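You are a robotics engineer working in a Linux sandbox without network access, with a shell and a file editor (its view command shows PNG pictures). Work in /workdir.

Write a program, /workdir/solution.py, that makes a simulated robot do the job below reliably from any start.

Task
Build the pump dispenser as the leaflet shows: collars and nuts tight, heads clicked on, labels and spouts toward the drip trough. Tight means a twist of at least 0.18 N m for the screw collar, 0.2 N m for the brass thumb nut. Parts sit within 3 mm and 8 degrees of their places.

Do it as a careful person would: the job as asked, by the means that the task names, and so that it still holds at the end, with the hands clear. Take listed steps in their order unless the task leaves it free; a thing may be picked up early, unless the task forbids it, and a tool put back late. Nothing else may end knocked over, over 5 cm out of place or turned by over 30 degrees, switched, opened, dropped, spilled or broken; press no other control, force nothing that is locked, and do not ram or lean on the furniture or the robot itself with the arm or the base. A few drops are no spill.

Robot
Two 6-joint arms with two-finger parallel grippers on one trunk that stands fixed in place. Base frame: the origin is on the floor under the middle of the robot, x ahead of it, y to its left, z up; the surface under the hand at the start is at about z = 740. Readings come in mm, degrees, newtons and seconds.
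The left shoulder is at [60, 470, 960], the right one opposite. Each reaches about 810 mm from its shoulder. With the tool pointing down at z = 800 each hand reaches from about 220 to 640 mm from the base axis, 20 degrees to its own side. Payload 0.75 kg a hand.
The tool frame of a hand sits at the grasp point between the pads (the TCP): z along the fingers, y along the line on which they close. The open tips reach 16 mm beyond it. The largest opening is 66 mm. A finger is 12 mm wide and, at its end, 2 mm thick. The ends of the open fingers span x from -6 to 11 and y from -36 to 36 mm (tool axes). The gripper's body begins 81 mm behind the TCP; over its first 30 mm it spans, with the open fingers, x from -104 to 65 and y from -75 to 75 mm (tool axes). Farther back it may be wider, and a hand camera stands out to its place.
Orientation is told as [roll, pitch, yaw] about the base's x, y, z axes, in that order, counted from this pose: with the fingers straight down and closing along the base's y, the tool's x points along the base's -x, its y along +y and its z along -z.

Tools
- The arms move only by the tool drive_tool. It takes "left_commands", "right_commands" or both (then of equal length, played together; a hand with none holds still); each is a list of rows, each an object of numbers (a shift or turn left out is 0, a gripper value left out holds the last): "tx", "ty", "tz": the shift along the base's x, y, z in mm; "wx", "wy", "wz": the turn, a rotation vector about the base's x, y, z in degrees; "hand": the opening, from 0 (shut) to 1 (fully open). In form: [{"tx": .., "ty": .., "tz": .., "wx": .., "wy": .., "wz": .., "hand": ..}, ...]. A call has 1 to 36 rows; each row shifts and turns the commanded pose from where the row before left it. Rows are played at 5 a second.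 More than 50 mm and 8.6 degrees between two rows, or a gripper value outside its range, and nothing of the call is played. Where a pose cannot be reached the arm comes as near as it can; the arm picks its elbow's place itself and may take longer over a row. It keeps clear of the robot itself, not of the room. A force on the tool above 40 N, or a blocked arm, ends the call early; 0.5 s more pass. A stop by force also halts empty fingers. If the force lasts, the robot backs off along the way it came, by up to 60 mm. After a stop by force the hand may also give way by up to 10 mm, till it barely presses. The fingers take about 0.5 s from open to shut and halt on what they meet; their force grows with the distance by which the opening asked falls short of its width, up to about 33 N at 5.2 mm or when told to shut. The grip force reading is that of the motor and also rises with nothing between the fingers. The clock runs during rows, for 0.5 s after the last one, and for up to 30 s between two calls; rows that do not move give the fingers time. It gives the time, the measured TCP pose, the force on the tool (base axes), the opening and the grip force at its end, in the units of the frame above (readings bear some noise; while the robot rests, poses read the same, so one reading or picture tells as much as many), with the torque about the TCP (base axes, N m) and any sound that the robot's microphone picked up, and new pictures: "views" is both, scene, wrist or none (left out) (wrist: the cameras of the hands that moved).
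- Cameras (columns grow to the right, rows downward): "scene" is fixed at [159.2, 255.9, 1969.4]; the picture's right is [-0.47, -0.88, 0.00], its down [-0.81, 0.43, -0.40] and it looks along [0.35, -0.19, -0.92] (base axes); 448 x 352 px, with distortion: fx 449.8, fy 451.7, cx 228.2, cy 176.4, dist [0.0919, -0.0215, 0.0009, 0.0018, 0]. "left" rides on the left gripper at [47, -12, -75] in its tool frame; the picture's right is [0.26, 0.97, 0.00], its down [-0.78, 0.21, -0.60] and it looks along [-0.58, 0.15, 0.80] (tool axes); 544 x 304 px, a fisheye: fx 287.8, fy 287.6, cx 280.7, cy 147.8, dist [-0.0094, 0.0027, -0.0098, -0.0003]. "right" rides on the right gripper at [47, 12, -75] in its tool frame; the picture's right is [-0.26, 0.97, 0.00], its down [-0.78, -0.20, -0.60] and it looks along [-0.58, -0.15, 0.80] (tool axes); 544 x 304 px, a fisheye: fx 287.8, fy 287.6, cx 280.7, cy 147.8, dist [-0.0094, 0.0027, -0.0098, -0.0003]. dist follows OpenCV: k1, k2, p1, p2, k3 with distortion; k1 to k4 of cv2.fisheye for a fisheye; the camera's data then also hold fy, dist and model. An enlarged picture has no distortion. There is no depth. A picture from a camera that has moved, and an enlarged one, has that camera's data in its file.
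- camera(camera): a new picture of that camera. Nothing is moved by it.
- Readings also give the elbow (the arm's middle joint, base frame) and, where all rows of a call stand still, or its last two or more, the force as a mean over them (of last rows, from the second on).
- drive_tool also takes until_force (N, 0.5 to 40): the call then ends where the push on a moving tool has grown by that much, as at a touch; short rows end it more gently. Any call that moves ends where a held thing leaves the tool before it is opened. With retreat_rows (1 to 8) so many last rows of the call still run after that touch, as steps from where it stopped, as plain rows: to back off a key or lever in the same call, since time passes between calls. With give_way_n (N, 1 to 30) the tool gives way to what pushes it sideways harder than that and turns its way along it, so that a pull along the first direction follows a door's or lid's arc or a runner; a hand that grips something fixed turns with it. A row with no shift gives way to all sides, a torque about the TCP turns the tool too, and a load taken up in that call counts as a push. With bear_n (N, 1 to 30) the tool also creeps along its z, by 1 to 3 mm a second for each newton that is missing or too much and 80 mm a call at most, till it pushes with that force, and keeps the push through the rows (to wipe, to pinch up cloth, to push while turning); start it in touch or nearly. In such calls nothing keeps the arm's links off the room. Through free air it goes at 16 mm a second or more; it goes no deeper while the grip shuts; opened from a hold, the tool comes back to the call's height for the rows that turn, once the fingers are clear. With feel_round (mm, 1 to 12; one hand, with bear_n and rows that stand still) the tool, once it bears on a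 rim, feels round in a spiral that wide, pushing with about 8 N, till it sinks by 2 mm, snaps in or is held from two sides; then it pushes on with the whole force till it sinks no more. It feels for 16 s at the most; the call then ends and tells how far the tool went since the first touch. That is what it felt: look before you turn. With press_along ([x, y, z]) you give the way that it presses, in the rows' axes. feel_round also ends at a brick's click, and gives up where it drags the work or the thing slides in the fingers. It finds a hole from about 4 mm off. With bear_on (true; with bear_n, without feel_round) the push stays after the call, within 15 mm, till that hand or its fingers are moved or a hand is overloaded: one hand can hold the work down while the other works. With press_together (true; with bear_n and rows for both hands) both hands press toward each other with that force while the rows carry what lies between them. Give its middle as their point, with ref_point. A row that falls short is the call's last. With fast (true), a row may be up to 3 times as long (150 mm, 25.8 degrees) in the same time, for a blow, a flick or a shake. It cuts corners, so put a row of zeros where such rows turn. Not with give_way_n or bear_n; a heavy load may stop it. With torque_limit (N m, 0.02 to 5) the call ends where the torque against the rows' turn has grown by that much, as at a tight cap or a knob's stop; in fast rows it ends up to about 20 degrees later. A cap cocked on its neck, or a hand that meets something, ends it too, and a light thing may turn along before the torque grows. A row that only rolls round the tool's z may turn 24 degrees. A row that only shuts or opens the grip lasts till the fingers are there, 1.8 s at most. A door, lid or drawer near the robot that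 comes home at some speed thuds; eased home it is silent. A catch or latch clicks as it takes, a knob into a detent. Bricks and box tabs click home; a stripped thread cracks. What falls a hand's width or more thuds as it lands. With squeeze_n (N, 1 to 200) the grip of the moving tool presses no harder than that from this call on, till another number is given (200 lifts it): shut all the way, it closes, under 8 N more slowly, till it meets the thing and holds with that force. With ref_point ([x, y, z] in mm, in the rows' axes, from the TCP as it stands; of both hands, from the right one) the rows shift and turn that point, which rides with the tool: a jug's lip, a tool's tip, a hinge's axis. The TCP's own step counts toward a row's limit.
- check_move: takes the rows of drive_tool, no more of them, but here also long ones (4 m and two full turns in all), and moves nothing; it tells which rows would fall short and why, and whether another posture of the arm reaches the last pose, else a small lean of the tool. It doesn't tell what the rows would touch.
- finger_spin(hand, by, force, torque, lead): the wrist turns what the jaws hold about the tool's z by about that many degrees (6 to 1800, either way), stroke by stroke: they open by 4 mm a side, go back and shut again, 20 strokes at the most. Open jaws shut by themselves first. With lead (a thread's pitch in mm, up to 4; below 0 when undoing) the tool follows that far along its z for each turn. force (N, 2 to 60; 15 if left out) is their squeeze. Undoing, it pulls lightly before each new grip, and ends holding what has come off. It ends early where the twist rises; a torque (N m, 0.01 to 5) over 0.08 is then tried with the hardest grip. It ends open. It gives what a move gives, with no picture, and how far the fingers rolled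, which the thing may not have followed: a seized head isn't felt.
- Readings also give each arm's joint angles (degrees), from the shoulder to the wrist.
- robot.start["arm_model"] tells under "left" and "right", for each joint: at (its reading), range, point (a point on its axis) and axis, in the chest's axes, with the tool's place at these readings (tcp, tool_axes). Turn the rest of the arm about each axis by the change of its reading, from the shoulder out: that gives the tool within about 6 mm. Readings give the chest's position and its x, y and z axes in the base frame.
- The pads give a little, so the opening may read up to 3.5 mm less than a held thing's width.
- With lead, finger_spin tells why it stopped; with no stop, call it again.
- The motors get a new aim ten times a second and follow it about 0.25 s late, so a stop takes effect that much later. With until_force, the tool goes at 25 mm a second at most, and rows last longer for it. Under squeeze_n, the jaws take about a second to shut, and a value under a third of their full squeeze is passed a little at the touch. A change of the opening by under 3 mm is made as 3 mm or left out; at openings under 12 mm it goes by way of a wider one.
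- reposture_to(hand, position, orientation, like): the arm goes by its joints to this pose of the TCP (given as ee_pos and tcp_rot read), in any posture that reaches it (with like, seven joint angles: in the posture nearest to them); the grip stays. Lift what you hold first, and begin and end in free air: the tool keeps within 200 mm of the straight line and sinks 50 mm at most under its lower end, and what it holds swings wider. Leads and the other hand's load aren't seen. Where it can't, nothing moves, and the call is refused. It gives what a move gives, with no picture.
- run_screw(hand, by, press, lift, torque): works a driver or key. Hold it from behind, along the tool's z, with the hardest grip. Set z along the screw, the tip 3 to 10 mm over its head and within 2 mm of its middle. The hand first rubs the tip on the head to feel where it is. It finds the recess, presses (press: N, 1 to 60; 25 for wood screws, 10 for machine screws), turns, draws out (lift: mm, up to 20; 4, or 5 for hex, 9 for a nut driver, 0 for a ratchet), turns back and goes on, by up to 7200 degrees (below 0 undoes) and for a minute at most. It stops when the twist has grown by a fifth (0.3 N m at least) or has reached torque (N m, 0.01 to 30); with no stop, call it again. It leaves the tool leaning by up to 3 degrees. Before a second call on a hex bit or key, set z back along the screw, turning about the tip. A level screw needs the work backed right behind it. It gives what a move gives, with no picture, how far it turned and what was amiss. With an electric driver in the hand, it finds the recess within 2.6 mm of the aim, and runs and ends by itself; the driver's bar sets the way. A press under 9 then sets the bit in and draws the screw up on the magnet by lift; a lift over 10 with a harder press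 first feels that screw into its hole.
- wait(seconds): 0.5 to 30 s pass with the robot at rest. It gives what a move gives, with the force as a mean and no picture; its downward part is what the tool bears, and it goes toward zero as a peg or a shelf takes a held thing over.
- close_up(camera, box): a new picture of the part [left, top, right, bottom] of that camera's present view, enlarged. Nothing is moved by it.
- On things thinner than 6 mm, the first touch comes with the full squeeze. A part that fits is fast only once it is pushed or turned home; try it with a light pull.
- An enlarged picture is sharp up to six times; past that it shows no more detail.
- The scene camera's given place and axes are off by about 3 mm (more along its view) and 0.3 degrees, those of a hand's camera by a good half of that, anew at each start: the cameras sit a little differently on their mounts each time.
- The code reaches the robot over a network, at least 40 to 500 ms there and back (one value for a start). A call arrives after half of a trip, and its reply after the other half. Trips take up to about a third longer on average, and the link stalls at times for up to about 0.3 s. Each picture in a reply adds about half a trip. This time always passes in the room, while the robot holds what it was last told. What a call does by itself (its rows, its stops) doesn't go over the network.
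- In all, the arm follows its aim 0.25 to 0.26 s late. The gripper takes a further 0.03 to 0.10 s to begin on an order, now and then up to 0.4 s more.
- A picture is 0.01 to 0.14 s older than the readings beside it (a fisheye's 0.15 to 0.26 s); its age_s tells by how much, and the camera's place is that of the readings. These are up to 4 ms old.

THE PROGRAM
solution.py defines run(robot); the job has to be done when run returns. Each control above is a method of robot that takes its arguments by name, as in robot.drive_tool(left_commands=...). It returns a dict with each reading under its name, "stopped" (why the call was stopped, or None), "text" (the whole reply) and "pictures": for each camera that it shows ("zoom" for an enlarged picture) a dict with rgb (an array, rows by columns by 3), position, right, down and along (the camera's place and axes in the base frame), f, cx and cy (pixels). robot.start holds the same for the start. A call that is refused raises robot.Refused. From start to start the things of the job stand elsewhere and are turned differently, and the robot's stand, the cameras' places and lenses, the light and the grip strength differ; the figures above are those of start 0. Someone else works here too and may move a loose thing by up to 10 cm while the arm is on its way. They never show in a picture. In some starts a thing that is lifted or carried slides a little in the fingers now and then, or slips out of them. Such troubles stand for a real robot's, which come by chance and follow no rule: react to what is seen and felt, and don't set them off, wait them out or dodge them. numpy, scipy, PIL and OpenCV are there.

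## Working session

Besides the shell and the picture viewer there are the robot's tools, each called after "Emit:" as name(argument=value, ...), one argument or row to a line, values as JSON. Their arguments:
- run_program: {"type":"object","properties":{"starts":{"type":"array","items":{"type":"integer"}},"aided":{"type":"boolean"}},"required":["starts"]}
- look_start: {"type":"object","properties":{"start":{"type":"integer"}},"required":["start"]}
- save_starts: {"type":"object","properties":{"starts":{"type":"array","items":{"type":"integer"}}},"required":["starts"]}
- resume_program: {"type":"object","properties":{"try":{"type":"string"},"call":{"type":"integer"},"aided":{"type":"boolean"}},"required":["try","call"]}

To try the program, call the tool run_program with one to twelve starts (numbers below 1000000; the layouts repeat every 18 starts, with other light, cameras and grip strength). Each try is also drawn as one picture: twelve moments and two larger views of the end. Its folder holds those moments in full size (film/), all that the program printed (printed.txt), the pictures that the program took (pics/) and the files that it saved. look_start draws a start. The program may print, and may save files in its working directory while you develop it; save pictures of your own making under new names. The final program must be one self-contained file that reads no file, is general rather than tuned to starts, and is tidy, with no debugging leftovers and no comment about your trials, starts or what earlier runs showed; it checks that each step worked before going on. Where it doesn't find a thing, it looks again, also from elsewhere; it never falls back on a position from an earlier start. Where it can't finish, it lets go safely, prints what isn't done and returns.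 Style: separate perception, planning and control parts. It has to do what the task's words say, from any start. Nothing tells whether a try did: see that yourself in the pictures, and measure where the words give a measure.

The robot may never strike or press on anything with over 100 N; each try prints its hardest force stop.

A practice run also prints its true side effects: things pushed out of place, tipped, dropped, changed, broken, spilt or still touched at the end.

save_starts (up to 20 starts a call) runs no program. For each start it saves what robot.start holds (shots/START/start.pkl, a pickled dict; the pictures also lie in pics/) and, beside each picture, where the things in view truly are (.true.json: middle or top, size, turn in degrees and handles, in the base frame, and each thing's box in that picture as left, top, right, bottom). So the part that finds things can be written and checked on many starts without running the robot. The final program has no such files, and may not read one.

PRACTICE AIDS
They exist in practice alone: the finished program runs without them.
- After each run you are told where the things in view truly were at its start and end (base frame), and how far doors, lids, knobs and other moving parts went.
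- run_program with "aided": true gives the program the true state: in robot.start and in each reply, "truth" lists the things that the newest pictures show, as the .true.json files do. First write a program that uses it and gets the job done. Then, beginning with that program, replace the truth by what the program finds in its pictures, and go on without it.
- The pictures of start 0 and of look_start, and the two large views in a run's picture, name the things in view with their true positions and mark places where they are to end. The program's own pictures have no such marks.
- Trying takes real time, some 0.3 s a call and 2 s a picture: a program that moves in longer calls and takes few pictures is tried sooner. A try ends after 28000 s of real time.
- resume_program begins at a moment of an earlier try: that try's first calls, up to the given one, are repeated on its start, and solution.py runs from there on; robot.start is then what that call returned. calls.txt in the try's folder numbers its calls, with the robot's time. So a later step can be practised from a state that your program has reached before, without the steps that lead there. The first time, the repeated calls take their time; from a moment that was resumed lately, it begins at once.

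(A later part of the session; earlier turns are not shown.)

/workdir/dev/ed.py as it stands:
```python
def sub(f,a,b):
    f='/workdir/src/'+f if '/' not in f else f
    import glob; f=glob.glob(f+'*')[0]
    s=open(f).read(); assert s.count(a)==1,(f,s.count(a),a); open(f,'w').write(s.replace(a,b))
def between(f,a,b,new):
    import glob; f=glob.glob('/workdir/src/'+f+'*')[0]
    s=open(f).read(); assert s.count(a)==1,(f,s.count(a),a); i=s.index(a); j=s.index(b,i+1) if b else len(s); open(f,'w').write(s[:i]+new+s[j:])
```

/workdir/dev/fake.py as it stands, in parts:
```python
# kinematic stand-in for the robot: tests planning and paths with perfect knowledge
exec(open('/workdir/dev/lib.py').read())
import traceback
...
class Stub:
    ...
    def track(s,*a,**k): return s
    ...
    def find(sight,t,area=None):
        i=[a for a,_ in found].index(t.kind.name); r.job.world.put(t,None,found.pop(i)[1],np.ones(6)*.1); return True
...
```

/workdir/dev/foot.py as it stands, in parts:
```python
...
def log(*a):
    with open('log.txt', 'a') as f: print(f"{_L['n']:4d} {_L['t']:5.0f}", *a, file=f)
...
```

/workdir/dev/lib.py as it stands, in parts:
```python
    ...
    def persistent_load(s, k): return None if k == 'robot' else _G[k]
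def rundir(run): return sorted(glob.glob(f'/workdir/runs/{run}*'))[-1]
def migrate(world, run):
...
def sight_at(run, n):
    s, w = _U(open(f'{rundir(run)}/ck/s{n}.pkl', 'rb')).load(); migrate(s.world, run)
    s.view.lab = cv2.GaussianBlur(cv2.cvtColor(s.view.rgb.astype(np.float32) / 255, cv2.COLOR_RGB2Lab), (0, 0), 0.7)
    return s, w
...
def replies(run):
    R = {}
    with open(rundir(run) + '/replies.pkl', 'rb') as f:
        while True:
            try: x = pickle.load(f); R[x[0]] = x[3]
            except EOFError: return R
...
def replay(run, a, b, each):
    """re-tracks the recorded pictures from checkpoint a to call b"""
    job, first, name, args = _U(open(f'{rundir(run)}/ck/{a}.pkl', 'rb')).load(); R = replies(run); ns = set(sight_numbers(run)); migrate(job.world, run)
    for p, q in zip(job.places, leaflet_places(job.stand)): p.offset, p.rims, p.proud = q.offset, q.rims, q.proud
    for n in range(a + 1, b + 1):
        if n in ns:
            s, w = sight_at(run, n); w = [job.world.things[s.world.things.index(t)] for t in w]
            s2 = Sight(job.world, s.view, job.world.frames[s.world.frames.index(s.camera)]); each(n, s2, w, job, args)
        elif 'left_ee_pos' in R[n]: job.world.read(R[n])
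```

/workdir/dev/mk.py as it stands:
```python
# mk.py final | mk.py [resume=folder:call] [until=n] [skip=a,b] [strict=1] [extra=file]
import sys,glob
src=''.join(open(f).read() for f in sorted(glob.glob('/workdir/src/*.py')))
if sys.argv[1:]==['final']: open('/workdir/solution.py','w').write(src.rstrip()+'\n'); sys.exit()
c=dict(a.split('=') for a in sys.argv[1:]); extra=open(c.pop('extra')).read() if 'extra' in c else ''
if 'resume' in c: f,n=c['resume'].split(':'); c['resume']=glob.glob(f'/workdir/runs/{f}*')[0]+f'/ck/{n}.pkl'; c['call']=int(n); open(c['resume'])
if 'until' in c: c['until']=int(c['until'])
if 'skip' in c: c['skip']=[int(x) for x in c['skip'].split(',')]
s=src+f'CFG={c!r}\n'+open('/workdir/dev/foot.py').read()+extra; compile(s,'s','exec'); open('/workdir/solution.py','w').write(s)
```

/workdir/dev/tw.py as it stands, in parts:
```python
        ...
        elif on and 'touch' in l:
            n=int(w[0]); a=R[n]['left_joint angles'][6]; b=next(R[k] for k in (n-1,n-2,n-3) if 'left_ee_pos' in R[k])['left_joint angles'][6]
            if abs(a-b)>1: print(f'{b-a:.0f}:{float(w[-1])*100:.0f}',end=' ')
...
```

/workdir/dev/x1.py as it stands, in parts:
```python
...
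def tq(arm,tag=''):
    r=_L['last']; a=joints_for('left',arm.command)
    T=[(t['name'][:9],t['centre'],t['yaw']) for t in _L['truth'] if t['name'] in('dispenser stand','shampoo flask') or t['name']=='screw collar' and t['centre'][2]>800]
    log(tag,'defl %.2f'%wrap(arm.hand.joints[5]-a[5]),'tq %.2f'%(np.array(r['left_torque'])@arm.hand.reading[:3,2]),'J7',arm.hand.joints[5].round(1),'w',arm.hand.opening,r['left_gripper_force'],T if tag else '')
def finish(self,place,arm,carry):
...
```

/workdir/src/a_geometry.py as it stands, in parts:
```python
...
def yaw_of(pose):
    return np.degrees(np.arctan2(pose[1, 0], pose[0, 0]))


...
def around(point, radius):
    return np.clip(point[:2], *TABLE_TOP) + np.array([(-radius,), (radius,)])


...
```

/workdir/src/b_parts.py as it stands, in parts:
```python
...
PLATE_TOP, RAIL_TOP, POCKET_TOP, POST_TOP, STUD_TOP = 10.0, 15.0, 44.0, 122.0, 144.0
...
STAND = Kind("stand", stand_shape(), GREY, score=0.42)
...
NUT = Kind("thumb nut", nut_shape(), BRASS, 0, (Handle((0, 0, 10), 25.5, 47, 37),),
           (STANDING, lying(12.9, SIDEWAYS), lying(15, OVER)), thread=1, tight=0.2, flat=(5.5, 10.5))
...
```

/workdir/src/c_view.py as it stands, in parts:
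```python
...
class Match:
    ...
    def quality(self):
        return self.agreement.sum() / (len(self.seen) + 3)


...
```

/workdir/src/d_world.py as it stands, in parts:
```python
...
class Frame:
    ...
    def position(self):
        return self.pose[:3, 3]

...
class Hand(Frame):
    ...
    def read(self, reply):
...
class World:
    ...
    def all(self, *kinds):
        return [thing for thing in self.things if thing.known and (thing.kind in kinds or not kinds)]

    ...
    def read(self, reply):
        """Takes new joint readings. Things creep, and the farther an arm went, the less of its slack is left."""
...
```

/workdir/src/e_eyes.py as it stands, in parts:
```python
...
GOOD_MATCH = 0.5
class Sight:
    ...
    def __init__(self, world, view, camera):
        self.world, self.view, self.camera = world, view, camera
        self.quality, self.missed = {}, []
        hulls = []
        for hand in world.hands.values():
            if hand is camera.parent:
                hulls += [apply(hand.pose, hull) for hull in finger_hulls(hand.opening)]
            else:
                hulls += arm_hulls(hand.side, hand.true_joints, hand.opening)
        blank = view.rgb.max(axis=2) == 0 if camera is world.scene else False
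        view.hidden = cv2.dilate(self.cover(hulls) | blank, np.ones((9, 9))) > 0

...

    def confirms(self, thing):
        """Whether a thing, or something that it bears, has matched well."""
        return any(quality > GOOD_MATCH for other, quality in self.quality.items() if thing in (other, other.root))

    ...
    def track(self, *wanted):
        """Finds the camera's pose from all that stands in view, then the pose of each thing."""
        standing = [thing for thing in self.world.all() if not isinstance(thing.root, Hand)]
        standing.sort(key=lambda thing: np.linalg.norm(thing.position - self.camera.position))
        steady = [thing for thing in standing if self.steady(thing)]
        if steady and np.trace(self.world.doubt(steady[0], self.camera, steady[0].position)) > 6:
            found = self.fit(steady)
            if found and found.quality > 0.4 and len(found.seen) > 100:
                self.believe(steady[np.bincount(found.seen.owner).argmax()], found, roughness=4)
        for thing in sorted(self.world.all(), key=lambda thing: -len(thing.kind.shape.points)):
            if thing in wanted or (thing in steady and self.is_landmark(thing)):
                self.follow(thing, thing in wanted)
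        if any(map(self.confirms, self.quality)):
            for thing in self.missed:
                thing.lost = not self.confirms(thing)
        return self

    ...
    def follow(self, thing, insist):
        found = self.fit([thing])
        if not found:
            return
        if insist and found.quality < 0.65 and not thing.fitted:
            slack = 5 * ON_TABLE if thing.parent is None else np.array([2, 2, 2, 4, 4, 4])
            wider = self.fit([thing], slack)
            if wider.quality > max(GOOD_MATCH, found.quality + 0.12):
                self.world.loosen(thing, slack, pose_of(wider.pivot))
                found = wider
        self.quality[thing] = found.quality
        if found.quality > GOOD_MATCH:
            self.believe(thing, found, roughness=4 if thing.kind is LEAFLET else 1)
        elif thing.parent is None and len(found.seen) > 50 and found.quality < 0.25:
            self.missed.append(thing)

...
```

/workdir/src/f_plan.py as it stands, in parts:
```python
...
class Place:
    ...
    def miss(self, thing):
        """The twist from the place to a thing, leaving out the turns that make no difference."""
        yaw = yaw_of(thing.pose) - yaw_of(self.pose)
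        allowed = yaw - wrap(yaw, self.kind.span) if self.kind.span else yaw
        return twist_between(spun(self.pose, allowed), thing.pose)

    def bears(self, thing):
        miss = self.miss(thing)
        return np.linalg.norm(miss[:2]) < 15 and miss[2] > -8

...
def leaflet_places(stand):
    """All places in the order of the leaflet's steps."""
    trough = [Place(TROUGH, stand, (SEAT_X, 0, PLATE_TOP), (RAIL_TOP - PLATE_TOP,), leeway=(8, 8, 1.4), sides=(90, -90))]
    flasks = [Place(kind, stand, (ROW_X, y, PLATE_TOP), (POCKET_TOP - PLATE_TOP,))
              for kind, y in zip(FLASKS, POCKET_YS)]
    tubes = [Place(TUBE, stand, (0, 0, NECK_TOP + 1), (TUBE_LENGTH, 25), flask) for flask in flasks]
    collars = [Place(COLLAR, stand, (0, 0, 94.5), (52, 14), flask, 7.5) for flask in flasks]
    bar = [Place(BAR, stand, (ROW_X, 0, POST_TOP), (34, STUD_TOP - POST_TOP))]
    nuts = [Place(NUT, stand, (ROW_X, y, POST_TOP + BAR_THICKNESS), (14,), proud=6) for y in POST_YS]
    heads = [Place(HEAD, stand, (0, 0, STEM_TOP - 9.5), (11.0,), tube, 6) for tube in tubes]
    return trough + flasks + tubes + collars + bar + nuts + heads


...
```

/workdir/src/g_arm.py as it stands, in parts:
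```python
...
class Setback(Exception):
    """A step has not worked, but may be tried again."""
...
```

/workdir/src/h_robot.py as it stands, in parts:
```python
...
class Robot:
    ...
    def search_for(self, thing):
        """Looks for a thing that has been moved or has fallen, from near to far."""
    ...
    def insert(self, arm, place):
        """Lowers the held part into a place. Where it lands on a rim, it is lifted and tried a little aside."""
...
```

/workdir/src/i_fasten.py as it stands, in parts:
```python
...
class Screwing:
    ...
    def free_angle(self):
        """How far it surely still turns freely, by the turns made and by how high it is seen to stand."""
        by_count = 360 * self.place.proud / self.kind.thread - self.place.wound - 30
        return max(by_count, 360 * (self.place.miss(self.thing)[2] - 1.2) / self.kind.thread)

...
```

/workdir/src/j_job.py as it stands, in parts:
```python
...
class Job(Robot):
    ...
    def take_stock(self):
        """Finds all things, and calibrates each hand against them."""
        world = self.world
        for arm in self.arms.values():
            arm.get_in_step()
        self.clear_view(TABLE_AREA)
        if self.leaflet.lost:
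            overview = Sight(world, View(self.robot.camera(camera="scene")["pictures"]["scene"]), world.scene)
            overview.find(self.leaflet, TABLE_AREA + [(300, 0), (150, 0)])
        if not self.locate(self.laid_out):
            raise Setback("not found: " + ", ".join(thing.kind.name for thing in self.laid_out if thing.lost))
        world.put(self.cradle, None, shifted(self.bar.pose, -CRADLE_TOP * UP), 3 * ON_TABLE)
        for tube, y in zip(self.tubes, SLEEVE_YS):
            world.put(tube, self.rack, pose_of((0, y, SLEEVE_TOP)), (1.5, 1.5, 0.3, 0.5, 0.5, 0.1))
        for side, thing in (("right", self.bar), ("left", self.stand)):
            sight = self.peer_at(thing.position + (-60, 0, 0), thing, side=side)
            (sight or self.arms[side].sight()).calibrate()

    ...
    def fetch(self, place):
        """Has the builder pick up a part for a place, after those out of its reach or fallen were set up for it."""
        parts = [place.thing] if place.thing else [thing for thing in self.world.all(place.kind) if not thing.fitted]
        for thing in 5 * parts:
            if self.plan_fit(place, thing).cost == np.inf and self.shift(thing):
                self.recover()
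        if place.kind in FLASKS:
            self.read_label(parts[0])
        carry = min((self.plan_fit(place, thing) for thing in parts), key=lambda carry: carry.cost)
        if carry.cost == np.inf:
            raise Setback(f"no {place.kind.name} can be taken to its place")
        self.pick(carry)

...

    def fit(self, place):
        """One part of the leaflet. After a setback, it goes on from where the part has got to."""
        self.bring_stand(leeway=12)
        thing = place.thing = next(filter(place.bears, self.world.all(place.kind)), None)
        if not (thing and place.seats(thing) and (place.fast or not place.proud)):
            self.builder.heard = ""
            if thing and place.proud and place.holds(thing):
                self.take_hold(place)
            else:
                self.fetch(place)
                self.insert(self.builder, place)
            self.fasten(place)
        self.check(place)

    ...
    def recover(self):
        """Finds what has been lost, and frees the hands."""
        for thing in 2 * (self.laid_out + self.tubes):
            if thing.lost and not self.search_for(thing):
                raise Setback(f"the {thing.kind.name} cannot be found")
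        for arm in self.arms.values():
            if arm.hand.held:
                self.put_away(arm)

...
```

Emit:
run_program(
  starts=[105,80,49,41],
)

```text
start 105: the program ran to its end; ended at 1639 s after 857 calls; force stops 0; side effects: none; picture: runs/032_start105/film.png
truly, at the start (base frame, mm): dispenser stand middle [580.0, 83.0, 812.0], turned -90.0 degrees; drip trough middle [462.0, 54.0, 749.0], turned -106.0 degrees; shampoo flask middle [381.0, 250.0, 793.0], turned -71.0 degrees; dip tube middle [558.0, 380.0, 821.0], turned -98.0 degrees; conditioner flask middle [431.0, 319.0, 793.0], turned -101.0 degrees; dip tube middle [550.0, 320.0, 821.0], turned -98.0 degrees; body wash flask middle [400.0, 429.0, 793.0], turned -85.0 degrees; dip tube middle [541.0, 261.0, 821.0], turned -98.0 degrees; locking bar middle [714.0, -240.0, 762.0], turned -67.0 degrees; screw collar middle [330.0, -43.0, 748.0], turned -84.0 degrees; pump head middle [526.0, -157.0, 751.0], turned -81.0 degrees; screw collar middle [362.0, -136.0, 748.0], turned -110.0 degrees; pump head middle [435.0, -146.0, 751.0], turned -63.0 degrees; screw collar middle [434.0, -264.0, 748.0], turned -119.0 degrees; pump head middle [572.0, -216.0, 751.0], turned -77.0 degrees; brass thumb nut middle [580.0, -323.0, 747.0], turned -115.0 degrees
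truly, at the end (base frame, mm): dispenser stand middle [373.0, 155.0, 812.0], turned -90.0 degrees; drip trough middle [339.0, 155.0, 759.0], turned -90.0 degrees; shampoo flask middle [394.0, 220.0, 803.0], turned -91.0 degrees; dip tube middle [393.0, 220.0, 829.0], turned -137.0 degrees; conditioner flask middle [394.0, 155.0, 803.0], turned -90.0 degrees; body wash flask middle [394.0, 89.0, 803.0], turned -92.0 degrees; dip tube middle [394.0, 88.0, 829.0], turned -137.0 degrees; locking bar middle [394.0, 154.0, 866.0], turned 90.0 degrees; screw collar middle [394.0, 220.0, 853.0], turned 158.0 degrees; pump head middle [376.0, 155.0, 898.0], turned -90.0 degrees; screw collar middle [394.0, 155.0, 853.0], turned -123.0 degrees; pump head middle [375.0, 220.0, 897.0], turned -90.0 degrees; screw collar middle [394.0, 89.0, 853.0], turned 33.0 degrees; pump head middle [376.0, 88.0, 897.0], turned -90.0 degrees; brass thumb nut middle [394.0, 266.0, 878.0], turned 178.0 degrees; brass thumb nut middle [394.0, 42.0, 878.0], turned 67.0 degrees
Trying again, as the screw collar is not where it was.
The dispenser is built.

start 80: the program ran to its end; ended at 1629 s after 889 calls; force stops 0; side effects: none; picture: runs/032_start80/film.png
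truly, at the start (base frame, mm): dispenser stand middle [602.0, 42.0, 812.0], turned -90.0 degrees; drip trough middle [418.0, -40.0, 749.0], turned -82.0 degrees; shampoo flask middle [448.0, 170.0, 793.0], turned -61.0 degrees; dip tube middle [646.0, 364.0, 821.0], turned -100.0 degrees; conditioner flask middle [442.0, 251.0, 793.0], turned -109.0 degrees; dip tube middle [635.0, 305.0, 821.0], turned -100.0 degrees; body wash flask middle [447.0, 384.0, 793.0], turned -57.0 degrees; dip tube middle [624.0, 246.0, 821.0], turned -100.0 degrees; locking bar middle [648.0, -243.0, 762.0], turned -72.0 degrees; screw collar middle [474.0, -190.0, 748.0], turned -77.0 degrees; pump head middle [542.0, -132.0, 751.0], turned -119.0 degrees; screw collar middle [360.0, -205.0, 748.0], turned -123.0 degrees; pump head middle [501.0, -259.0, 751.0], turned -116.0 degrees; screw collar middle [496.0, -372.0, 748.0], turned -67.0 degrees; pump head middle [523.0, -321.0, 751.0], turned -92.0 degrees; brass thumb nut middle [339.0, -318.0, 747.0], turned -119.0 degrees
truly, at the end (base frame, mm): dispenser stand middle [401.0, 193.0, 812.0], turned -88.0 degrees; drip trough middle [367.0, 193.0, 759.0], turned -88.0 degrees; shampoo flask middle [421.0, 260.0, 803.0], turned -90.0 degrees; dip tube middle [420.0, 260.0, 829.0], turned -63.0 degrees; conditioner flask middle [422.0, 194.0, 803.0], turned -90.0 degrees; dip tube middle [422.0, 194.0, 829.0], turned -127.0 degrees; body wash flask middle [424.0, 128.0, 803.0], turned -89.0 degrees; dip tube middle [423.0, 128.0, 829.0], turned 6.0 degrees; locking bar middle [422.0, 194.0, 866.0], turned -89.0 degrees; screw collar middle [424.0, 128.0, 853.0], turned -96.0 degrees; pump head middle [405.0, 127.0, 898.0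], turned -87.0 degrees; screw collar middle [422.0, 194.0, 853.0], turned 13.0 degrees; pump head middle [403.0, 193.0, 897.0], turned -88.0 degrees; screw collar middle [421.0, 260.0, 853.0], turned -44.0 degrees; pump head middle [402.0, 259.0, 897.0], turned -89.0 degrees; brass thumb nut middle [425.0, 82.0, 878.0], turned 76.0 degrees
The dispenser is built.

start 49: the program ran to its end; ended at 1480 s after 872 calls; force stops 0; side effects: none; picture: runs/032_start49/film.png
truly, at the start (base frame, mm): dispenser stand middle [572.0, 29.0, 812.0], turned -93.0 degrees; drip trough middle [431.0, 65.0, 749.0], turned -97.0 degrees; shampoo flask middle [435.0, 235.0, 793.0], turned -69.0 degrees; dip tube middle [713.0, 344.0, 821.0], turned -104.0 degrees; conditioner flask middle [594.0, 311.0, 793.0], turned -81.0 degrees; dip tube middle [699.0, 285.0, 821.0], turned -104.0 degrees; body wash flask middle [454.0, 327.0, 793.0], turned -97.0 degrees; dip tube middle [685.0, 227.0, 821.0], turned -104.0 degrees; locking bar middle [644.0, -318.0, 762.0], turned -90.0 degrees; screw collar middle [455.0, -112.0, 748.0], turned -82.0 degrees; pump head middle [579.0, -145.0, 751.0], turned -86.0 degrees; screw collar middle [333.0, -133.0, 748.0], turned -123.0 degrees; pump head middle [560.0, -192.0, 751.0], turned -88.0 degrees; screw collar middle [340.0, -281.0, 748.0], turned -64.0 degrees; pump head middle [433.0, -291.0, 751.0], turned -73.0 degrees; brass thumb nut middle [527.0, -416.0, 747.0], turned -119.0 degrees
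truly, at the end (base frame, mm): dispenser stand middle [420.0, 195.0, 812.0], turned -92.0 degrees; drip trough middle [386.0, 197.0, 759.0], turned -92.0 degrees; shampoo flask middle [443.0, 260.0, 803.0], turned -94.0 degrees; dip tube middle [443.0, 260.0, 829.0], turned -137.0 degrees; conditioner flask middle [441.0, 194.0, 803.0], turned -92.0 degrees; dip tube middle [441.0, 194.0, 829.0], turned -37.0 degrees; body wash flask middle [439.0, 128.0, 803.0], turned -92.0 degrees; dip tube middle [439.0, 129.0, 829.0], turned -123.0 degrees; locking bar middle [441.0, 195.0, 866.0], turned -92.0 degrees; screw collar middle [439.0, 128.0, 853.0], turned 79.0 degrees; pump head middle [425.0, 261.0, 897.0], turned -93.0 degrees; screw collar middle [443.0, 260.0, 853.0], turned -141.0 degrees; pump head middle [420.0, 129.0, 898.0], turned -92.0 degrees; screw collar middle [441.0, 194.0, 853.0], turned 121.0 degrees; pump head middle [423.0, 195.0, 897.0], turned -93.0 degrees; brass thumb nut middle [437.0, 82.0, 878.0], turned 77.0 degrees
The dispenser is built.

start 41: the program ran to its end; ended at 1419 s after 763 calls; force stops 0; side effects: none; picture: runs/032_start41/film.png
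truly, at the start (base frame, mm): dispenser stand middle [520.0, 39.0, 812.0], turned -94.0 degrees; drip trough middle [404.0, 86.0, 749.0], turned -93.0 degrees; shampoo flask middle [478.0, 259.0, 793.0], turned -94.0 degrees; dip tube middle [646.0, 275.0, 821.0], turned -90.0 degrees; conditioner flask middle [339.0, 258.0, 793.0], turned -97.0 degrees; dip tube middle [646.0, 215.0, 821.0], turned -90.0 degrees; body wash flask middle [348.0, 332.0, 793.0], turned -83.0 degrees; dip tube middle [647.0, 155.0, 821.0], turned -90.0 degrees; locking bar middle [608.0, -258.0, 762.0], turned -82.0 degrees; screw collar middle [345.0, -108.0, 748.0], turned -69.0 degrees; pump head middle [635.0, -62.0, 751.0], turned -99.0 degrees; screw collar middle [383.0, -191.0, 748.0], turned -83.0 degrees; pump head middle [523.0, -167.0, 751.0], turned -58.0 degrees; screw collar middle [437.0, -199.0, 748.0], turned -89.0 degrees; pump head middle [513.0, -322.0, 751.0], turned -103.0 degrees; brass thumb nut middle [324.0, -294.0, 747.0], turned -79.0 degrees
truly, at the end (base frame, mm): dispenser stand middle [447.0, 259.0, 812.0], turned -86.0 degrees; drip trough middle [413.0, 258.0, 759.0], turned -86.0 degrees; shampoo flask middle [464.0, 327.0, 803.0], turned -87.0 degrees; dip tube middle [463.0, 326.0, 829.0], turned -40.0 degrees; conditioner flask middle [468.0, 261.0, 803.0], turned -87.0 degrees; dip tube middle [468.0, 261.0, 829.0], turned 33.0 degrees; body wash flask middle [473.0, 195.0, 803.0], turned -88.0 degrees; dip tube middle [473.0, 195.0, 829.0], turned -19.0 degrees; locking bar middle [469.0, 261.0, 866.0], turned -86.0 degrees; screw collar middle [468.0, 261.0, 853.0], turned -71.0 degrees; pump head middle [635.0, -62.0, 751.0], turned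 -99.0 degrees; pump head middle [523.0, -167.0, 751.0], turned -58.0 degrees; screw collar middle [473.0, 195.0, 853.0], turned 180.0 degrees; pump head middle [513.0, -322.0, 751.0], turned -103.0 degrees; brass thumb nut middle [461.0, 373.0, 878.0], turned 107.0 degrees; brass thumb nut middle [476.0, 149.0, 878.0], turned -161.0 degrees
Trying again, as the screw collar is not where it was.
Trying again, as the left arm stopped: stopped in row 12 (left hand): the held thing left the tool; the commanded pose is now the measured one.
Trying again, as the thumb nut is not where it was.
FAILED ValueError('min() iterable argument is empty')
Not done: thumb nut, pump head, pump head, pump head.
```

```bash
cd /workdir; grep -n 'SETBACK' runs/032*/log.txt | cut -c1-150; grep 'PICK\|INSERT\|FINISH\|DONE\|  >\|SETBACK\|find\|DRAG\|RECOVER\|recall' runs/032_start41/log.txt | tail -32 | cut -c1-130
```

```text
runs/032_start105/log.txt:392: 282   523 SETBACK the screw collar is not where it was
runs/032_start41/log.txt:534: 377   682 SETBACK the screw collar is not where it was
runs/032_start41/log.txt:1045: 723  1360 SETBACK the left arm stopped: stopped in row 12 (left hand): the held thing left the tool; the commanded pose
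runs/032_start41/log.txt:1056: 730  1370 SETBACK the thumb nut is not where it was
 458   833 FINISH colla ck [ 0.1 -0.1  9.4]
 497   911 DONE colla [-0.   0.3 -1.2 -0.6 -0.5  0. ]
 497   911 PICK right bar [ 603. -256.  758.] cost 0.5 tilt 0
 514   940 PICK left bar [328.   8. 740.] cost 2.2 tilt 0
 525   962 INSERT bar ck
 537   983 FINISH bar ck [0.1 0.  1.1]
 540   986 DONE bar [ 0.1  0.4  2.2  0.2  0.4 -0.4]
 540   986 PICK right nut [ 323. -294.  740.] cost 0.4 tilt 0
 559  1016 PICK right nut [ 415. -351.  740.] cost 1.1 tilt 12
 574  1042 PICK left nut [325.  13. 740.] cost 2.1 tilt 0
 587  1068 INSERT nut ck
 592  1078 FINISH nut ck [-0.   0.   7.2]
 658  1215 DONE nut [ 0.5 -0.   0.9  0.4 -1.3  0. ]
 658  1215 PICK left nut [387.  47. 740.] cost 1.9 tilt 0
 669  1234 INSERT nut ck
 676  1247 FINISH nut ck [-0.2  0.2  7.1]
 723  1360   > drive_tool {'fast': True} stopped in row 12 (left hand): the held thing left the tool; the commanded pose is now th
 723  1360 SETBACK the left arm stopped: stopped in row 12 (left hand): the held thing left the tool; the commanded pose is now th
 730  1370 SETBACK the thumb nut is not where it was
 730  1370 RECOVER ck ['nut']
 733  1377   recall nut False 0.13
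 733  1377   find nut False [493. 157. 871.] -25 1
 750  1384   recall nut False 0.1
 750  1384   find nut False [493. 157. 871.] -25 0
 752  1394   find nut False [492. 156. 871.] -25 0
 754  1399   recall nut False 0.23
 754  1399   find nut False [492. 156. 871.] -25 0
 756  1403   find nut False [492. 156. 871.] -25 0
 758  1407   recall nut True 0.72
 761  1414   find rack 0.76 [641. 219. 740.] 1 0
 762  1414   find head 0.95 [650. -61. 740.] -8 0
 763  1414   find head 0.89 [650. -62. 740.] -8 0
```

```bash
cd /workdir && dev/lg 032_start41 696 770 150 | grep -v '  miss' 
```

```text
 696  1297   move l 1 touch err [-0.9  0.1 -1.4  0.5  0.   0.3] [0.9, -1.4, 0.5] tw 0.12
 697  1299   move l 0 touch err [-0.1  0.2  0.  -0.1 -0.2  0.1] [1.4, -0.8, -0.4] tw -0.01
 698  1300   opening 37 36.6 0.0
 699  1304   move l 2 err [ 0.6  1.  -1.   0.2  0.   0.3]  
 700  1304   look 0.9s  nut 0.61 d0.5/0.1 stand 0.80 d0.4/0.1 | rac79 bar89 tub63
 701  1307   move l 1 err [ 1.   0.5 -0.4 -0.1 -0.2 -0.1]  
 702  1309   opening 0 23.8 7.1
 703  1313   move l 1 touch err [ 0.3  0.2 -0.3  0.1 -0.3  0.1] [4.5, -4.8, 4.0] tw 0.12
 704  1315   move l 0 touch err [-0.   0.   0.1 -0.  -0.   0. ] [2.0, -1.3, -0.9] tw 0.01
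 705  1316   opening 37 36.8 0.2
 706  1321   move l 3 err [-0.6 -0.1 -1.   0.1  0.1  0.2]  
 707  1321   look 0.7s  nut 0.59 d0.4/0.0 stand 0.77 d0.5/0.1 | rac78 bar91 tub60
 708  1324   opening 0 23.8 6.9
 709  1328   move l 1 touch err [ 0.6 -0.2 -1.   0.  -0.2  0.2] [5.3, -2.5, 4.6] tw 0.14
 710  1330   move l 0 touch err [-0.1  0.   0.1  0.   0.   0. ] [6.1, -3.9, 0.6] tw -0.02
 711  1331   opening 37 36.8 0.0
 712  1335   move l 4 err [ 0.6 -1.   2.5 -0.4 -0.4 -0.3]  
 713  1335   look 0.8s  nut 0.55 d0.4/0.1 stand 0.79 d0.3/0.1 | rac78 bar91 tub66
 714  1338   move l 4 err [-1.5  0.6 -0.2  0.1  0.2  0.1]  
 715  1340   opening 0 24.1 7.7
 716  1345   move l 8 touch err [ 3.7 -3.4 -1.3 -0.7 -0.9  0.6] [2.0, -1.9, -0.4] tw 0.19
 717  1346   move l 1 touch err [ 0.6 -0.5 -0.1 -0.1 -0.2 -0. ] [8.6, -6.2, 1.6] tw -0.05
 718  1347   opening 37 37.4 0.0
 719  1352   move l 2 err [ 1.2  1.5 -3.4  0.3  0.1  0.5]  
 720  1352   look 0.8s  nut 0.62 d6.4/1.1 stand 0.80 d4.6/1.1 | rac73 bar91 tub65
 721  1355   move l 10 err [-2.   1.1 -2.5  0.3  0.4 -0.1]  
 722  1356   opening 0 25.3 6.2
 723  1360   > drive_tool {'fast': True} stopped in row 12 (left hand): the held thing left the tool; the commanded pose is now the measured one
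 723  1360 SETBACK the left arm stopped: stopped in row 12 (left hand): the held thing left the tool; the commanded pose is now the measured one
 724  1361   opening 37 37.0 0.1
 725  1363   move l 33 err [ 3.1 -1.4 10.  -0.4 -1.   0.2]  
 726  1365   move l 21 err [ 3.1 -1.9  9.8 -0.5 -0.9  0.3]  
 728  1368   move l 24 err [-1.3 -1.  -2.7  0.6  0.5  0.3]  
 729  1370   move l 14 err [-0.1 -0.1 -6.3  0.3  0.2  0.3]  
 730  1370   look 1.6s  nut 0.09 d6.6/1.2 | sta38 tro61 rac75 bod17 con71 bar19 lea95 tub37 tub31 tub20 col24 col10 hea79
 730  1370 SETBACK the thumb nut is not where it was
 730  1370 RECOVER ck ['nut']
 731  1375   move l 360 err [ 0.4 -1.6  4.7 -0.  -0.4  0.2]  
 732  1377   move l 6 err [ 0.4  0.6 -0.8 -0.   0.2 -0.2]  
 733  1377   look 0.8s  | sta42 tro27 rac78 sha47 bod36 con45 bar23 tub46 tub35 tub19 hea93
 733  1377   recall nut False 0.13
 733  1377   find nut False [493. 157. 871.] -25 1
 734  1381   move l 209 err [ 1.3  0.5  2.4  0.2 -0.3 -0.2]  
 735  1384   move r 210 err [-2.9  0.3  0.7 -0.1 -0.1 -0.1]  
 750  1384   look 1.2s  | sta40 tro25 rac77 sha54 bod36 con44 bar22 lea98 tub41 tub32 tub15 nut68 col38 col8 hea95 hea96 hea95
 750  1384   recall nut False 0.1
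 750  1384   find nut False [493. 157. 871.] -25 0
 751  1394   move l 403 err [ 1.2  1.9 -0.7  0.   0.3 -0. ]  
 752  1394   look 1.1s  | sta42 tro15 rac80 sha62 con40 bar19 lea96 tub62 tub60 tub8 nut36 col56 col17
 752  1394   find nut False [492. 156. 871.] -25 0
 753  1399   move l 188 err [-0.1 -1.7  1.3 -0.4 -0.1  0.3]  
 754  1399   look 0.9s  | sta32 rac77 bod21 bar18 lea97 tub36 tub17 col15 hea89
 754  1399   recall nut False 0.23
 754  1399   find nut False [492. 156. 871.] -25 0
 755  1403   move l 227 err [-0.6  0.  -0.4  0.1 -0.  -0.4]  
 756  1403   look 0.3s  | rac78 lea95 hea87 hea78
 756  1403   find nut False [492. 156. 871.] -25 0
 757  1407   move l 306 err [ 1.9 -0.5  2.6 -0.3 -0.5 -0. ]  
 758  1407   look 1.1s  | sta58 tro80 rac22 bod79 con44 bar78 lea23 tub32 tub67 col40 col36 hea31 hea13
 758  1407   recall nut True 0.72
 759  1412   move l 218 err [ 0.  -0.5 -2.8  0.   0.3  0.1]  
 760  1414   move r 210 err [-1.3  0.6 -2.4  0.2  0.7 -0.3]  
 761  1414   look 0.8s  | sta42 tro17 sha43 bod39 con48 bar23 tub48 tub34 tub20 nut74 nut16 col1 col0
 761  1414   find rack 0.76 [641. 219. 740.] 1 0
 762  1414   look 0.4s  | sta21 rac73 bar18 nut10 hea91 hea96
 762  1414   find head 0.95 [650. -61. 740.] -8 0
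 763  1414   find head 0.89 [650. -62. 740.] -8 0
 763  1414 Traceback (most recent call last):
 763  1414 END left [ 0.1 -0.2  0.1 -1.5  1.8  2.1  0.   0.4 -0.4  1.9  2.4 -0. ] right [ 0.7 -0.7  0.8 -0.4 -1.2  1.9  0.   0.5 -0.6  1.  -0.8 -0. ]
```

```bash
cd /workdir && cat > dev/sc.py <<'EOF'
# screwing history: wrist angle turned under light and hard grips, twists
exec(open('/workdir/dev/lib.py').read())
import re
for run in sys.argv[1:]:
  for d in sorted(glob.glob(f'/workdir/runs/{run}*')):
    R=replies(os.path.basename(d)); L=open(d+'/log.txt').read().split('\n'); print(os.path.basename(d))
    for i,l in enumerate(L):
        if 'FINISH colla' in l or 'FINISH nut' in l:
            a=int(l.split()[0]); b=next((int(m.split()[0]) for m in L[i:] if 'DONE' in m or 'SETBACK' in m),a)
            w=0; o=''; hs=[m.split('miss')[1].strip(' [').split()[2] for m in L[i:] if m.split() and m.split()[0].isdigit() and a<=int(m.split()[0])<=b and '  miss' in m]
            for n in range(a+1,b+1):
                if 'left_ee_pos' not in R[n]: continue
                p=max(k for k in R if k<n and 'left_ee_pos' in R[k]); t=R[p]['left_joint angles'][6]-R[n]['left_joint angles'][6]; f=R[n]['left_gripper_force']
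                if t>2.5 and f>3:
                    w+=t; tw=R[n]['left_torque'][2]-.11
                    o+=f' L{w:.0f}' if f<12 else f' {w:.0f}:{tw:.2f}'.replace(':0.',':.') if tw>.1 else '.'
                elif t<-90: o+='|'
            print(' ',a,l.split()[3],f'{R[b if "time" in R[b] else b-1]["time"]-R[a]["time"]:.0f}s',o,'h',hs[0],hs[-1])
EOF
python dev/sc.py 032 022_start46
```

```text
032_start105
  341 colla 59s  L321| L641| L869|.. 912:.34 h 6.6 -0.3
  387 colla 72s  L321| L640| L961| L1039..... 1123:.28 1128:.34 h 10.1 -1.6
  445 colla 57s  L321| L641| L869|.. 913:.28. 932:.55 h 6.6 -103.8
  571 nut 157s  L321| L641| L962| L1281| L1601| L1921| L2240|.................. 2518:.15 2523:.22 2529:.33 h 6.4 -129.9
  663 nut 141s  L320| L639| L959| L1279| L1599| L1918| L2238| L2349..... 2436:.37 h 7.2 -146.5
032_start41
  329 colla 90s  L320| L640| L960|......... 1111:.11....... 1232:.27 1238:.35 h 9.6 -104.9
  400 colla 66s  L320| L641| L869|...... 973:.19 979:.30 h 10. -1.3
  458 colla 78s  L320| L640| L870|............ 1063:.23 1069:.37 h 9.4 -103.9
  592 nut 137s  L320| L640| L960| L1280| L1601| L1920| L2129|... 2189:.21 2195:.26 2200:.22.. 2236:.32 h 6.9 -129.9
  676 nut 113s  L320| L640| L960| L1279| L1599| L1919| L2238| h 7.1 1.7
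032_start49
  325 colla 80s  L325| L645| L964| L1039............. 1244:.11 1258:.46 h 10.1 -105.4
  384 colla 74s  L321| L641| L870|............. 1077:.15 1082:.39 h 9.8 -105.6
  443 colla 77s  L320| L640| L869|............... 1103:.27 1107:.43 h 9.3 -104.2
  584 nut 123s  L320| L639| L959| L1279| L1599| L1919| L2128|... 2188:.12 2202:.21 2207:.17. 2227:.17 2233:.33 h 6.3 -130.2
  660 nut 124s  L322| L642| L962| L1282| L1602| L1922| L2128|.... 2203:.19 2208:.11 2223:.12 2237:.51 h 6.6 -146.6
032_start80
  334 colla 55s  L323| L643| L869|.. 913:.28 918:.28 923:.39 h 6.5 -105.2
  385 colla 87s  L321| L641| L962|................. 1227:.12 1242:.49 h 9.7 -105.
  448 colla 78s  L320| L640| L959| L1112........ 1245:.15 1250:.32 h 10.4 -104.3
  588 nut 160s  L321| L641| L960| L1280| L1600| L1920| L2129|........... 2301:.23 2306:.19 2312:.14. 2331:.20 2336:.30|. 2365:.29 2370:.37 h 7. -130.3
  683 nut 142s  L320| L640| L959| L1279| L1599| L1920| L2129|.... 2203:.17.. 2238:.34 h 6.6 -146.9
022_start46
  324 colla 60s  L320| L639| L869|.. 914:.23 919:.36 h 7. -104.9
  373 colla 60s  L321| L641| L869|.. 913:.20 918:.34 h 9.4 0.6
  422 colla 70s  L320| L640| L960|....... 1077:.45 h 10.6 -104.8
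  757 nut 133s  L319| L639| L958| L1278| L1598| L1917| L2127|... 2188:.13 2194:.18 2200:.28 h 7.1 -130.4
  837 nut 157s  L320| L640| L960| L1279| L1599| L1919| L2127|............ 2316:.23 2321:.21 2326:.20 2331:.17. 2350:.39| h 5.5 -145.8
```

```bash
cd /workdir && cat > /tmp/t.py <<'EOF'
exec(open('/workdir/dev/lib.py').read())
for d in sorted(glob.glob('/workdir/runs/032*'))+glob.glob('/workdir/runs/022*'):
    R=replies(os.path.basename(d)); ks=[k for k in R if 'left_ee_pos' in R[k]]; A=[];B=[];F=[]
    for p,n in zip(ks,ks[1:]):
        t=R[p]['left_joint angles'][6]-R[n]['left_joint angles'][6]; f=R[n]['left_gripper_force']
        if t>200 and 3<f<12: A.append(R[n]['left_torque'][2])
        if 13<t<17 and f>12 and np.linalg.norm(np.subtract(R[p]['left_ee_pos'],R[n]['left_ee_pos']))<4: B.append(R[n]['left_torque'][2]); F.append(f)
    print(d[-8:],np.percentile(A,(5,50,95)),np.percentile(B,(5,50,85)),np.median(F))
EOF
python /tmp/t.py; for r in 032_start105:270:290 032_start41:362:386; do IFS=: read a b c <<< "$r"; dev/lg $a $b $c 140 | grep -v '  miss\|move'; done
```

```text
start105 [0.08 0.11 0.16] [0.08 0.13 0.23] 32.8
_start41 [0.06 0.12 0.19] [0.08 0.14 0.21] 33.0
_start49 [0.07 0.12 0.15] [0.08 0.12 0.22] 32.849999999999994
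_start80 [0.08 0.12 0.16] [0.08 0.13 0.24] 33.0
_start69 [0.08 0.15 0.17] [0.08 0.14 0.19] 26.1
_start46 [0.1  0.13 0.17] [0.09 0.12 0.26] 33.0
 272   502   look 0.8s  tube 0.59 d0.0/0.0 stand 0.73 d0.2/0.1 body 0.74 d0.2/0.2 | rac66 con82 bar93 col90
 274   507 FINISH tube ck [0.3 0.  0.3]
 275   509   opening 22 22.3 0.1
 277   511   look 0.8s  tube 0.76 d1.2/0.5 stand 0.68 d0.8/0.0 | rac77 bod78 con80 bar82 col89 hea91
 277   511 DONE tube [ 0.2  0.6 -0.2 -0.6 -0.4  0. ]
 277   511 STEP 9 ck
 277   511 PICK right colla [ 435. -261.  740.] cost 0.4 tilt 0
 282   523   look 0.5s  colla 0.00 d1.4/0.6 | col82 hea86 hea75 hea89
 282   523 SETBACK the screw collar is not where it was
 282   523 RECOVER ck ['colla']
 285   528   look 0.2s  | bar62 col94 hea95 hea94 hea95
 285   528   find colla 0.92 [ 390. -184.  740.] 78 0
 286   528   find colla 0.82 [ 391. -185.  740.] -55 0
 286   528 PICK right colla [ 391. -185.  740.] cost 1.3 tilt 0
 289   535   look 0.5s  colla 0.88 d1.2/0.4 | sta61 col83 hea88 hea91
 372   672   opening 39 39.4 0.1
 374   674   look 0.8s  colla 0.62 d0.8/0.6 stand 0.78 d0.5/0.2 | tro92 rac74 sha85 con83 lea92 tub65
 374   674 DONE colla [ 0.3  0.5 -0.2 -0.3  0.2  0. ]
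 374   674 STEP 10 ck
 374   674 PICK left colla [328.  11. 740.] cost 1.5 tilt 0
 377   682   look 0.5s  colla 0.00 d2.1/0.6 | col84
 377   682 SETBACK the screw collar is not where it was
 377   682 RECOVER ck ['colla']
 380   690   look 0.5s  | sta71 tro85 bod79 con64 bar67 col95 hea96
 380   690   find colla 0.95 [362. -25. 740.] 58 0
 381   690   find colla 0.85 [362. -26. 740.] 29 0
 381   690 PICK left colla [395.  48. 740.] cost 1.4 tilt 0
 384   699   look 0.5s  colla 0.88 d0.6/0.2 | sta56 hea86
 386   702   look 0.2s  colla 0.84 d0.3/0.1 | 
```

```bash
cd /workdir && grep -h 'heard' runs/032*/log.txt | sed 's/.*heard/heard/' | cut -c1-40 | sort | uniq -c; for r in 105 80 49 41; do f=runs/032_start$r/log.txt; echo $r; awk '$1<722||FILENAME!~/41/' $f | grep -o 'stand -\?[01]\.[0-9]* d' | awk '{print $2}' | sort -n | awk '{a[NR]=$1} END{print "wanted",NR,a[1],a[2],a[3],a[4],a[5],a[10],a[int(NR/2)]}';  awk '$1<722||FILENAME!~/41/' $f | grep -o ' sta[0-9]\+' | tr -d ' sta' | sort -n | awk '{a[NR]=$1} END{print "landmark",NR,a[1],a[2],a[3],a[4],a[5],a[10],a[int(NR/2)]}'; done; grep -h 'DONE' runs/032*/log.txt | awk '{$1="";$2="";$3="";print}' | tr -d '[]' | awk '{n[$1]++; for(i=2;i<=7;i++){v=$i; if(!($1 SUBSEP i in lo)||v<lo[$1,i])lo[$1,i]=v; if(!($1 SUBSEP i in hi)||v>hi[$1,i])hi[$1,i]=v}} END{for(k in n){printf "%s",k; for(i=2;i<=7;i++) printf " %s..%s",lo[k,i],hi[k,i]; print ""}}'
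```

```text
      9 heard: snap
105
wanted 112 -1.00 -1.00 -1.00 -1.00 -1.00 -1.00 0.76
landmark 42 59 59 59 60 60 62 73
80
wanted 116 -1.00 -1.00 -1.00 -1.00 -1.00 -1.00 0.73
landmark 50 51 52 52 55 56 59 65
49
wanted 115 -1.00 -1.00 -1.00 -1.00 -1.00 -1.00 0.74
landmark 56 52 55 58 59 59 61 70
41
wanted 94 -1.00 -1.00 -1.00 -1.00 -1.00 -1.00 0.77
landmark 47 47 52 56 56 57 63 71
condi -0.6..0.1 -0.3..0.3 0.4..0.9 -0.3..0.1 0.4..0.4 -0.4..0.1
nut 0...0.7 -0.4..0.3 -1.2..2.3 -1.4..0.4 -1.3..0.7 0...0.
colla -0.6..0.5 -0.4..0.5 -1.2..-0.2 -0.8..1.4 -0.7..0.7 -0...-0.
body -1.3..0.6 -0.4..0.6 -0.3..1.3 -0.2..-0. -0.2..0.4 -0.4..0.3
troug -1.3..-0.3 0.3..3. -1.2..-0.2 -1.4..0. -0.1..0.4 0...0.1
shamp -1.6..0.4 -0...0.5 0.3..1.5 -0...0.2 0...0.3 -0.8..1.1
tube -1...0.5 -0.5..0.6 -1.5..1.1 -0.6..0.3 -0.9..0.4 0...0.
head -0.5..0.3 -0.5..0.4 -0.4..0.7 -0.4..0.8 -1...1.3 -0.9..0.9
bar -0.7..0.1 -0.2..1. 1.6..2.2 0.1..0.3 -0.3..0.4 -0.4..-0.2
```

```bash
cd /workdir && cat > /tmp/e.py <<'EOF'
import sys; sys.path.insert(0,'/workdir/dev')
from ed import *
between('e','    def confirms(self','    def fit(self','''    def rating(self, thing):
        """How well a thing, with all that it bears, has matched."""
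        return np.median([quality for other, quality in self.quality.items() if thing in (other, other.root)] or 0)

    def confirms(self, thing):
        return self.rating(thing) > GOOD_MATCH

''')
sub('e','''                thing.lost = not self.confirms(thing)
''','''                thing.lost = self.rating(thing) < (0.42 if thing.kind is STAND else 0.25)
''')
sub('e','''        if insist and found.quality < 0.65 and not thing.fitted:''','''        if found.quality < (0.55 if thing.kind is STAND else 0.65 * insist) and not thing.fitted:''')
sub('e','''elif thing.parent is None and len(found.seen) > 50 and found.quality < 0.25:''','''elif thing.parent is None and len(found.seen) > 50:''')
sub('i','[2] - 1.2) / self.kind.thread','[2] - 3.5) / self.kind.thread')
sub('f','''        miss = self.miss(thing)
        return np.linalg.norm(miss[:3] / self.leeway)''','''        miss = self.miss(thing)
        return np.linalg.norm(np.r_[miss[:2], max(miss[2], 0)] / self.leeway)''')
sub('f','leeway=(8, 8, 1.4)','leeway=(8, 8, 1.2)')
sub('f','(34, STUD_TOP - POST_TOP))]','(34, STUD_TOP - POST_TOP), leeway=(3, 3, 5))]')
sub('f','(14,), proud=6) for','(14,), proud=6, leeway=(3, 3, 4)) for')
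between('j','        for thing in 2 * (self.laid_out','        for arm in self.arms.values():','''        things = self.laid_out + self.tubes
        for thing in 3 * things:
            if thing.lost and not self.search_for(thing):
                break
        for thing in things:
            if thing.lost:
                raise Setback(f"the {thing.kind.name} cannot be found")
''')
EOF
python /tmp/e.py; cat > /tmp/t.py <<'EOF'
exec(open('/workdir/dev/lib.py').read())
for n in (720,730,733,750,752,754,758,761):
    s,w=sight_at('032_start41',n); st=s.world.things[2]; p=st.pose; nuts=[t for t in s.world.things if t.kind is NUT]; t0=time.time()
    s.track(*w); print(n,p[:2,3],round(yaw_of(p),1),'->',st.position[:2],round(yaw_of(st.pose),1),st.lost,round(s.quality.get(st,-1),2),round(s.rating(st),2),[t.local[:3,3] for t in nuts],round(time.time()-t0,1))
    if n in (750,761):
        s,w=sight_at('032_start41',n); st=s.world.things[2]; st.lost=True; s.track(); print('   find',s.find(st,around(st.position,150),True),st.position,yaw_of(st.pose),s.quality.get(st))
EOF
python /tmp/t.py
```

```text
720 [460.92 263.01] 12.2 -> [456.08 263.58] 11.2 False 0.8 0.72 [array([ 20.55, 112.  , 130.88]), array([  19.96, -111.96,  131.68])] 0.8
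730 [456.08 263.58] 11.2 -> [456.04 264.85] 4.1 False 0.52 0.21 [array([ 20.57, 111.97, 130.92]), array([  20.01, -111.99,  131.06])] 1.5
733 [453.96 264.64] 9.9 -> [443.38 261.98] 4.3 False 0.71 0.79 [array([ 20.55, 112.02, 130.88]), array([  20.05, -111.97,  131.2 ])] 0.9
750 [453.66 264.37] 10.0 -> [443.24 261.93] 4.3 False 0.69 0.72 [array([ 20.51, 112.17, 130.97]), array([  20.03, -111.97,  131.22])] 1.2
   find True [443.27 261.8  739.98] 4.281681271935877 0.7183572156454975
752 [453.73 263.9 ] 10.0 -> [443.06 262.18] 4.3 False 0.74 0.73 [array([ 20.56, 111.73, 130.88]), array([  20.03, -111.97,  131.22])] 1.2
754 [453.01 263.32] 9.8 -> [445.57 263.54] 4.4 False 0.57 0.68 [array([ 20.93, 111.35, 130.79]), array([  20.03, -111.97,  131.22])] 0.8
758 [453.02 263.44] 9.8 -> [452.62 263.79] 9.1 False 0.58 0.58 [array([ 20.65, 111.3 , 130.59]), array([  20.03, -111.97,  131.22])] 1.0
761 [452.61 263.79] 9.0 -> [443.33 262.1 ] 4.4 False 0.72 0.72 [array([ 20.68, 111.6 , 130.96]), array([  19.81, -112.21,  132.56])] 0.8
   find True [443.07 261.71 740.01] 4.330539987371951 0.7023433569994998
```

```bash
cd /workdir && cat > /tmp/e.py <<'EOF'
import sys; sys.path.insert(0,'/workdir/dev')
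from ed import *
sub('e','''        elif thing.parent is None and len(found.seen) > 50:
            self.missed.append(thing)''','''        if thing.parent is None and len(found.seen) > 50:
            self.in_plain_view.append(thing)''')
sub('e','for thing in self.missed:','for thing in self.in_plain_view:')
sub('e','self.quality, self.missed =','self.quality, self.in_plain_view =')
sub('j','''        parts = [place.thing] if place.thing else [thing for thing in self.world.all(place.kind) if not thing.fitted]
''','''        used = [other.thing for other in self.places if other.done]
        parts = [place.thing] if place.thing else [thing for thing in self.world.all(place.kind) if thing not in used]
''')
EOF
python /tmp/e.py; python dev/mk.py
```

```text
(no output)
```

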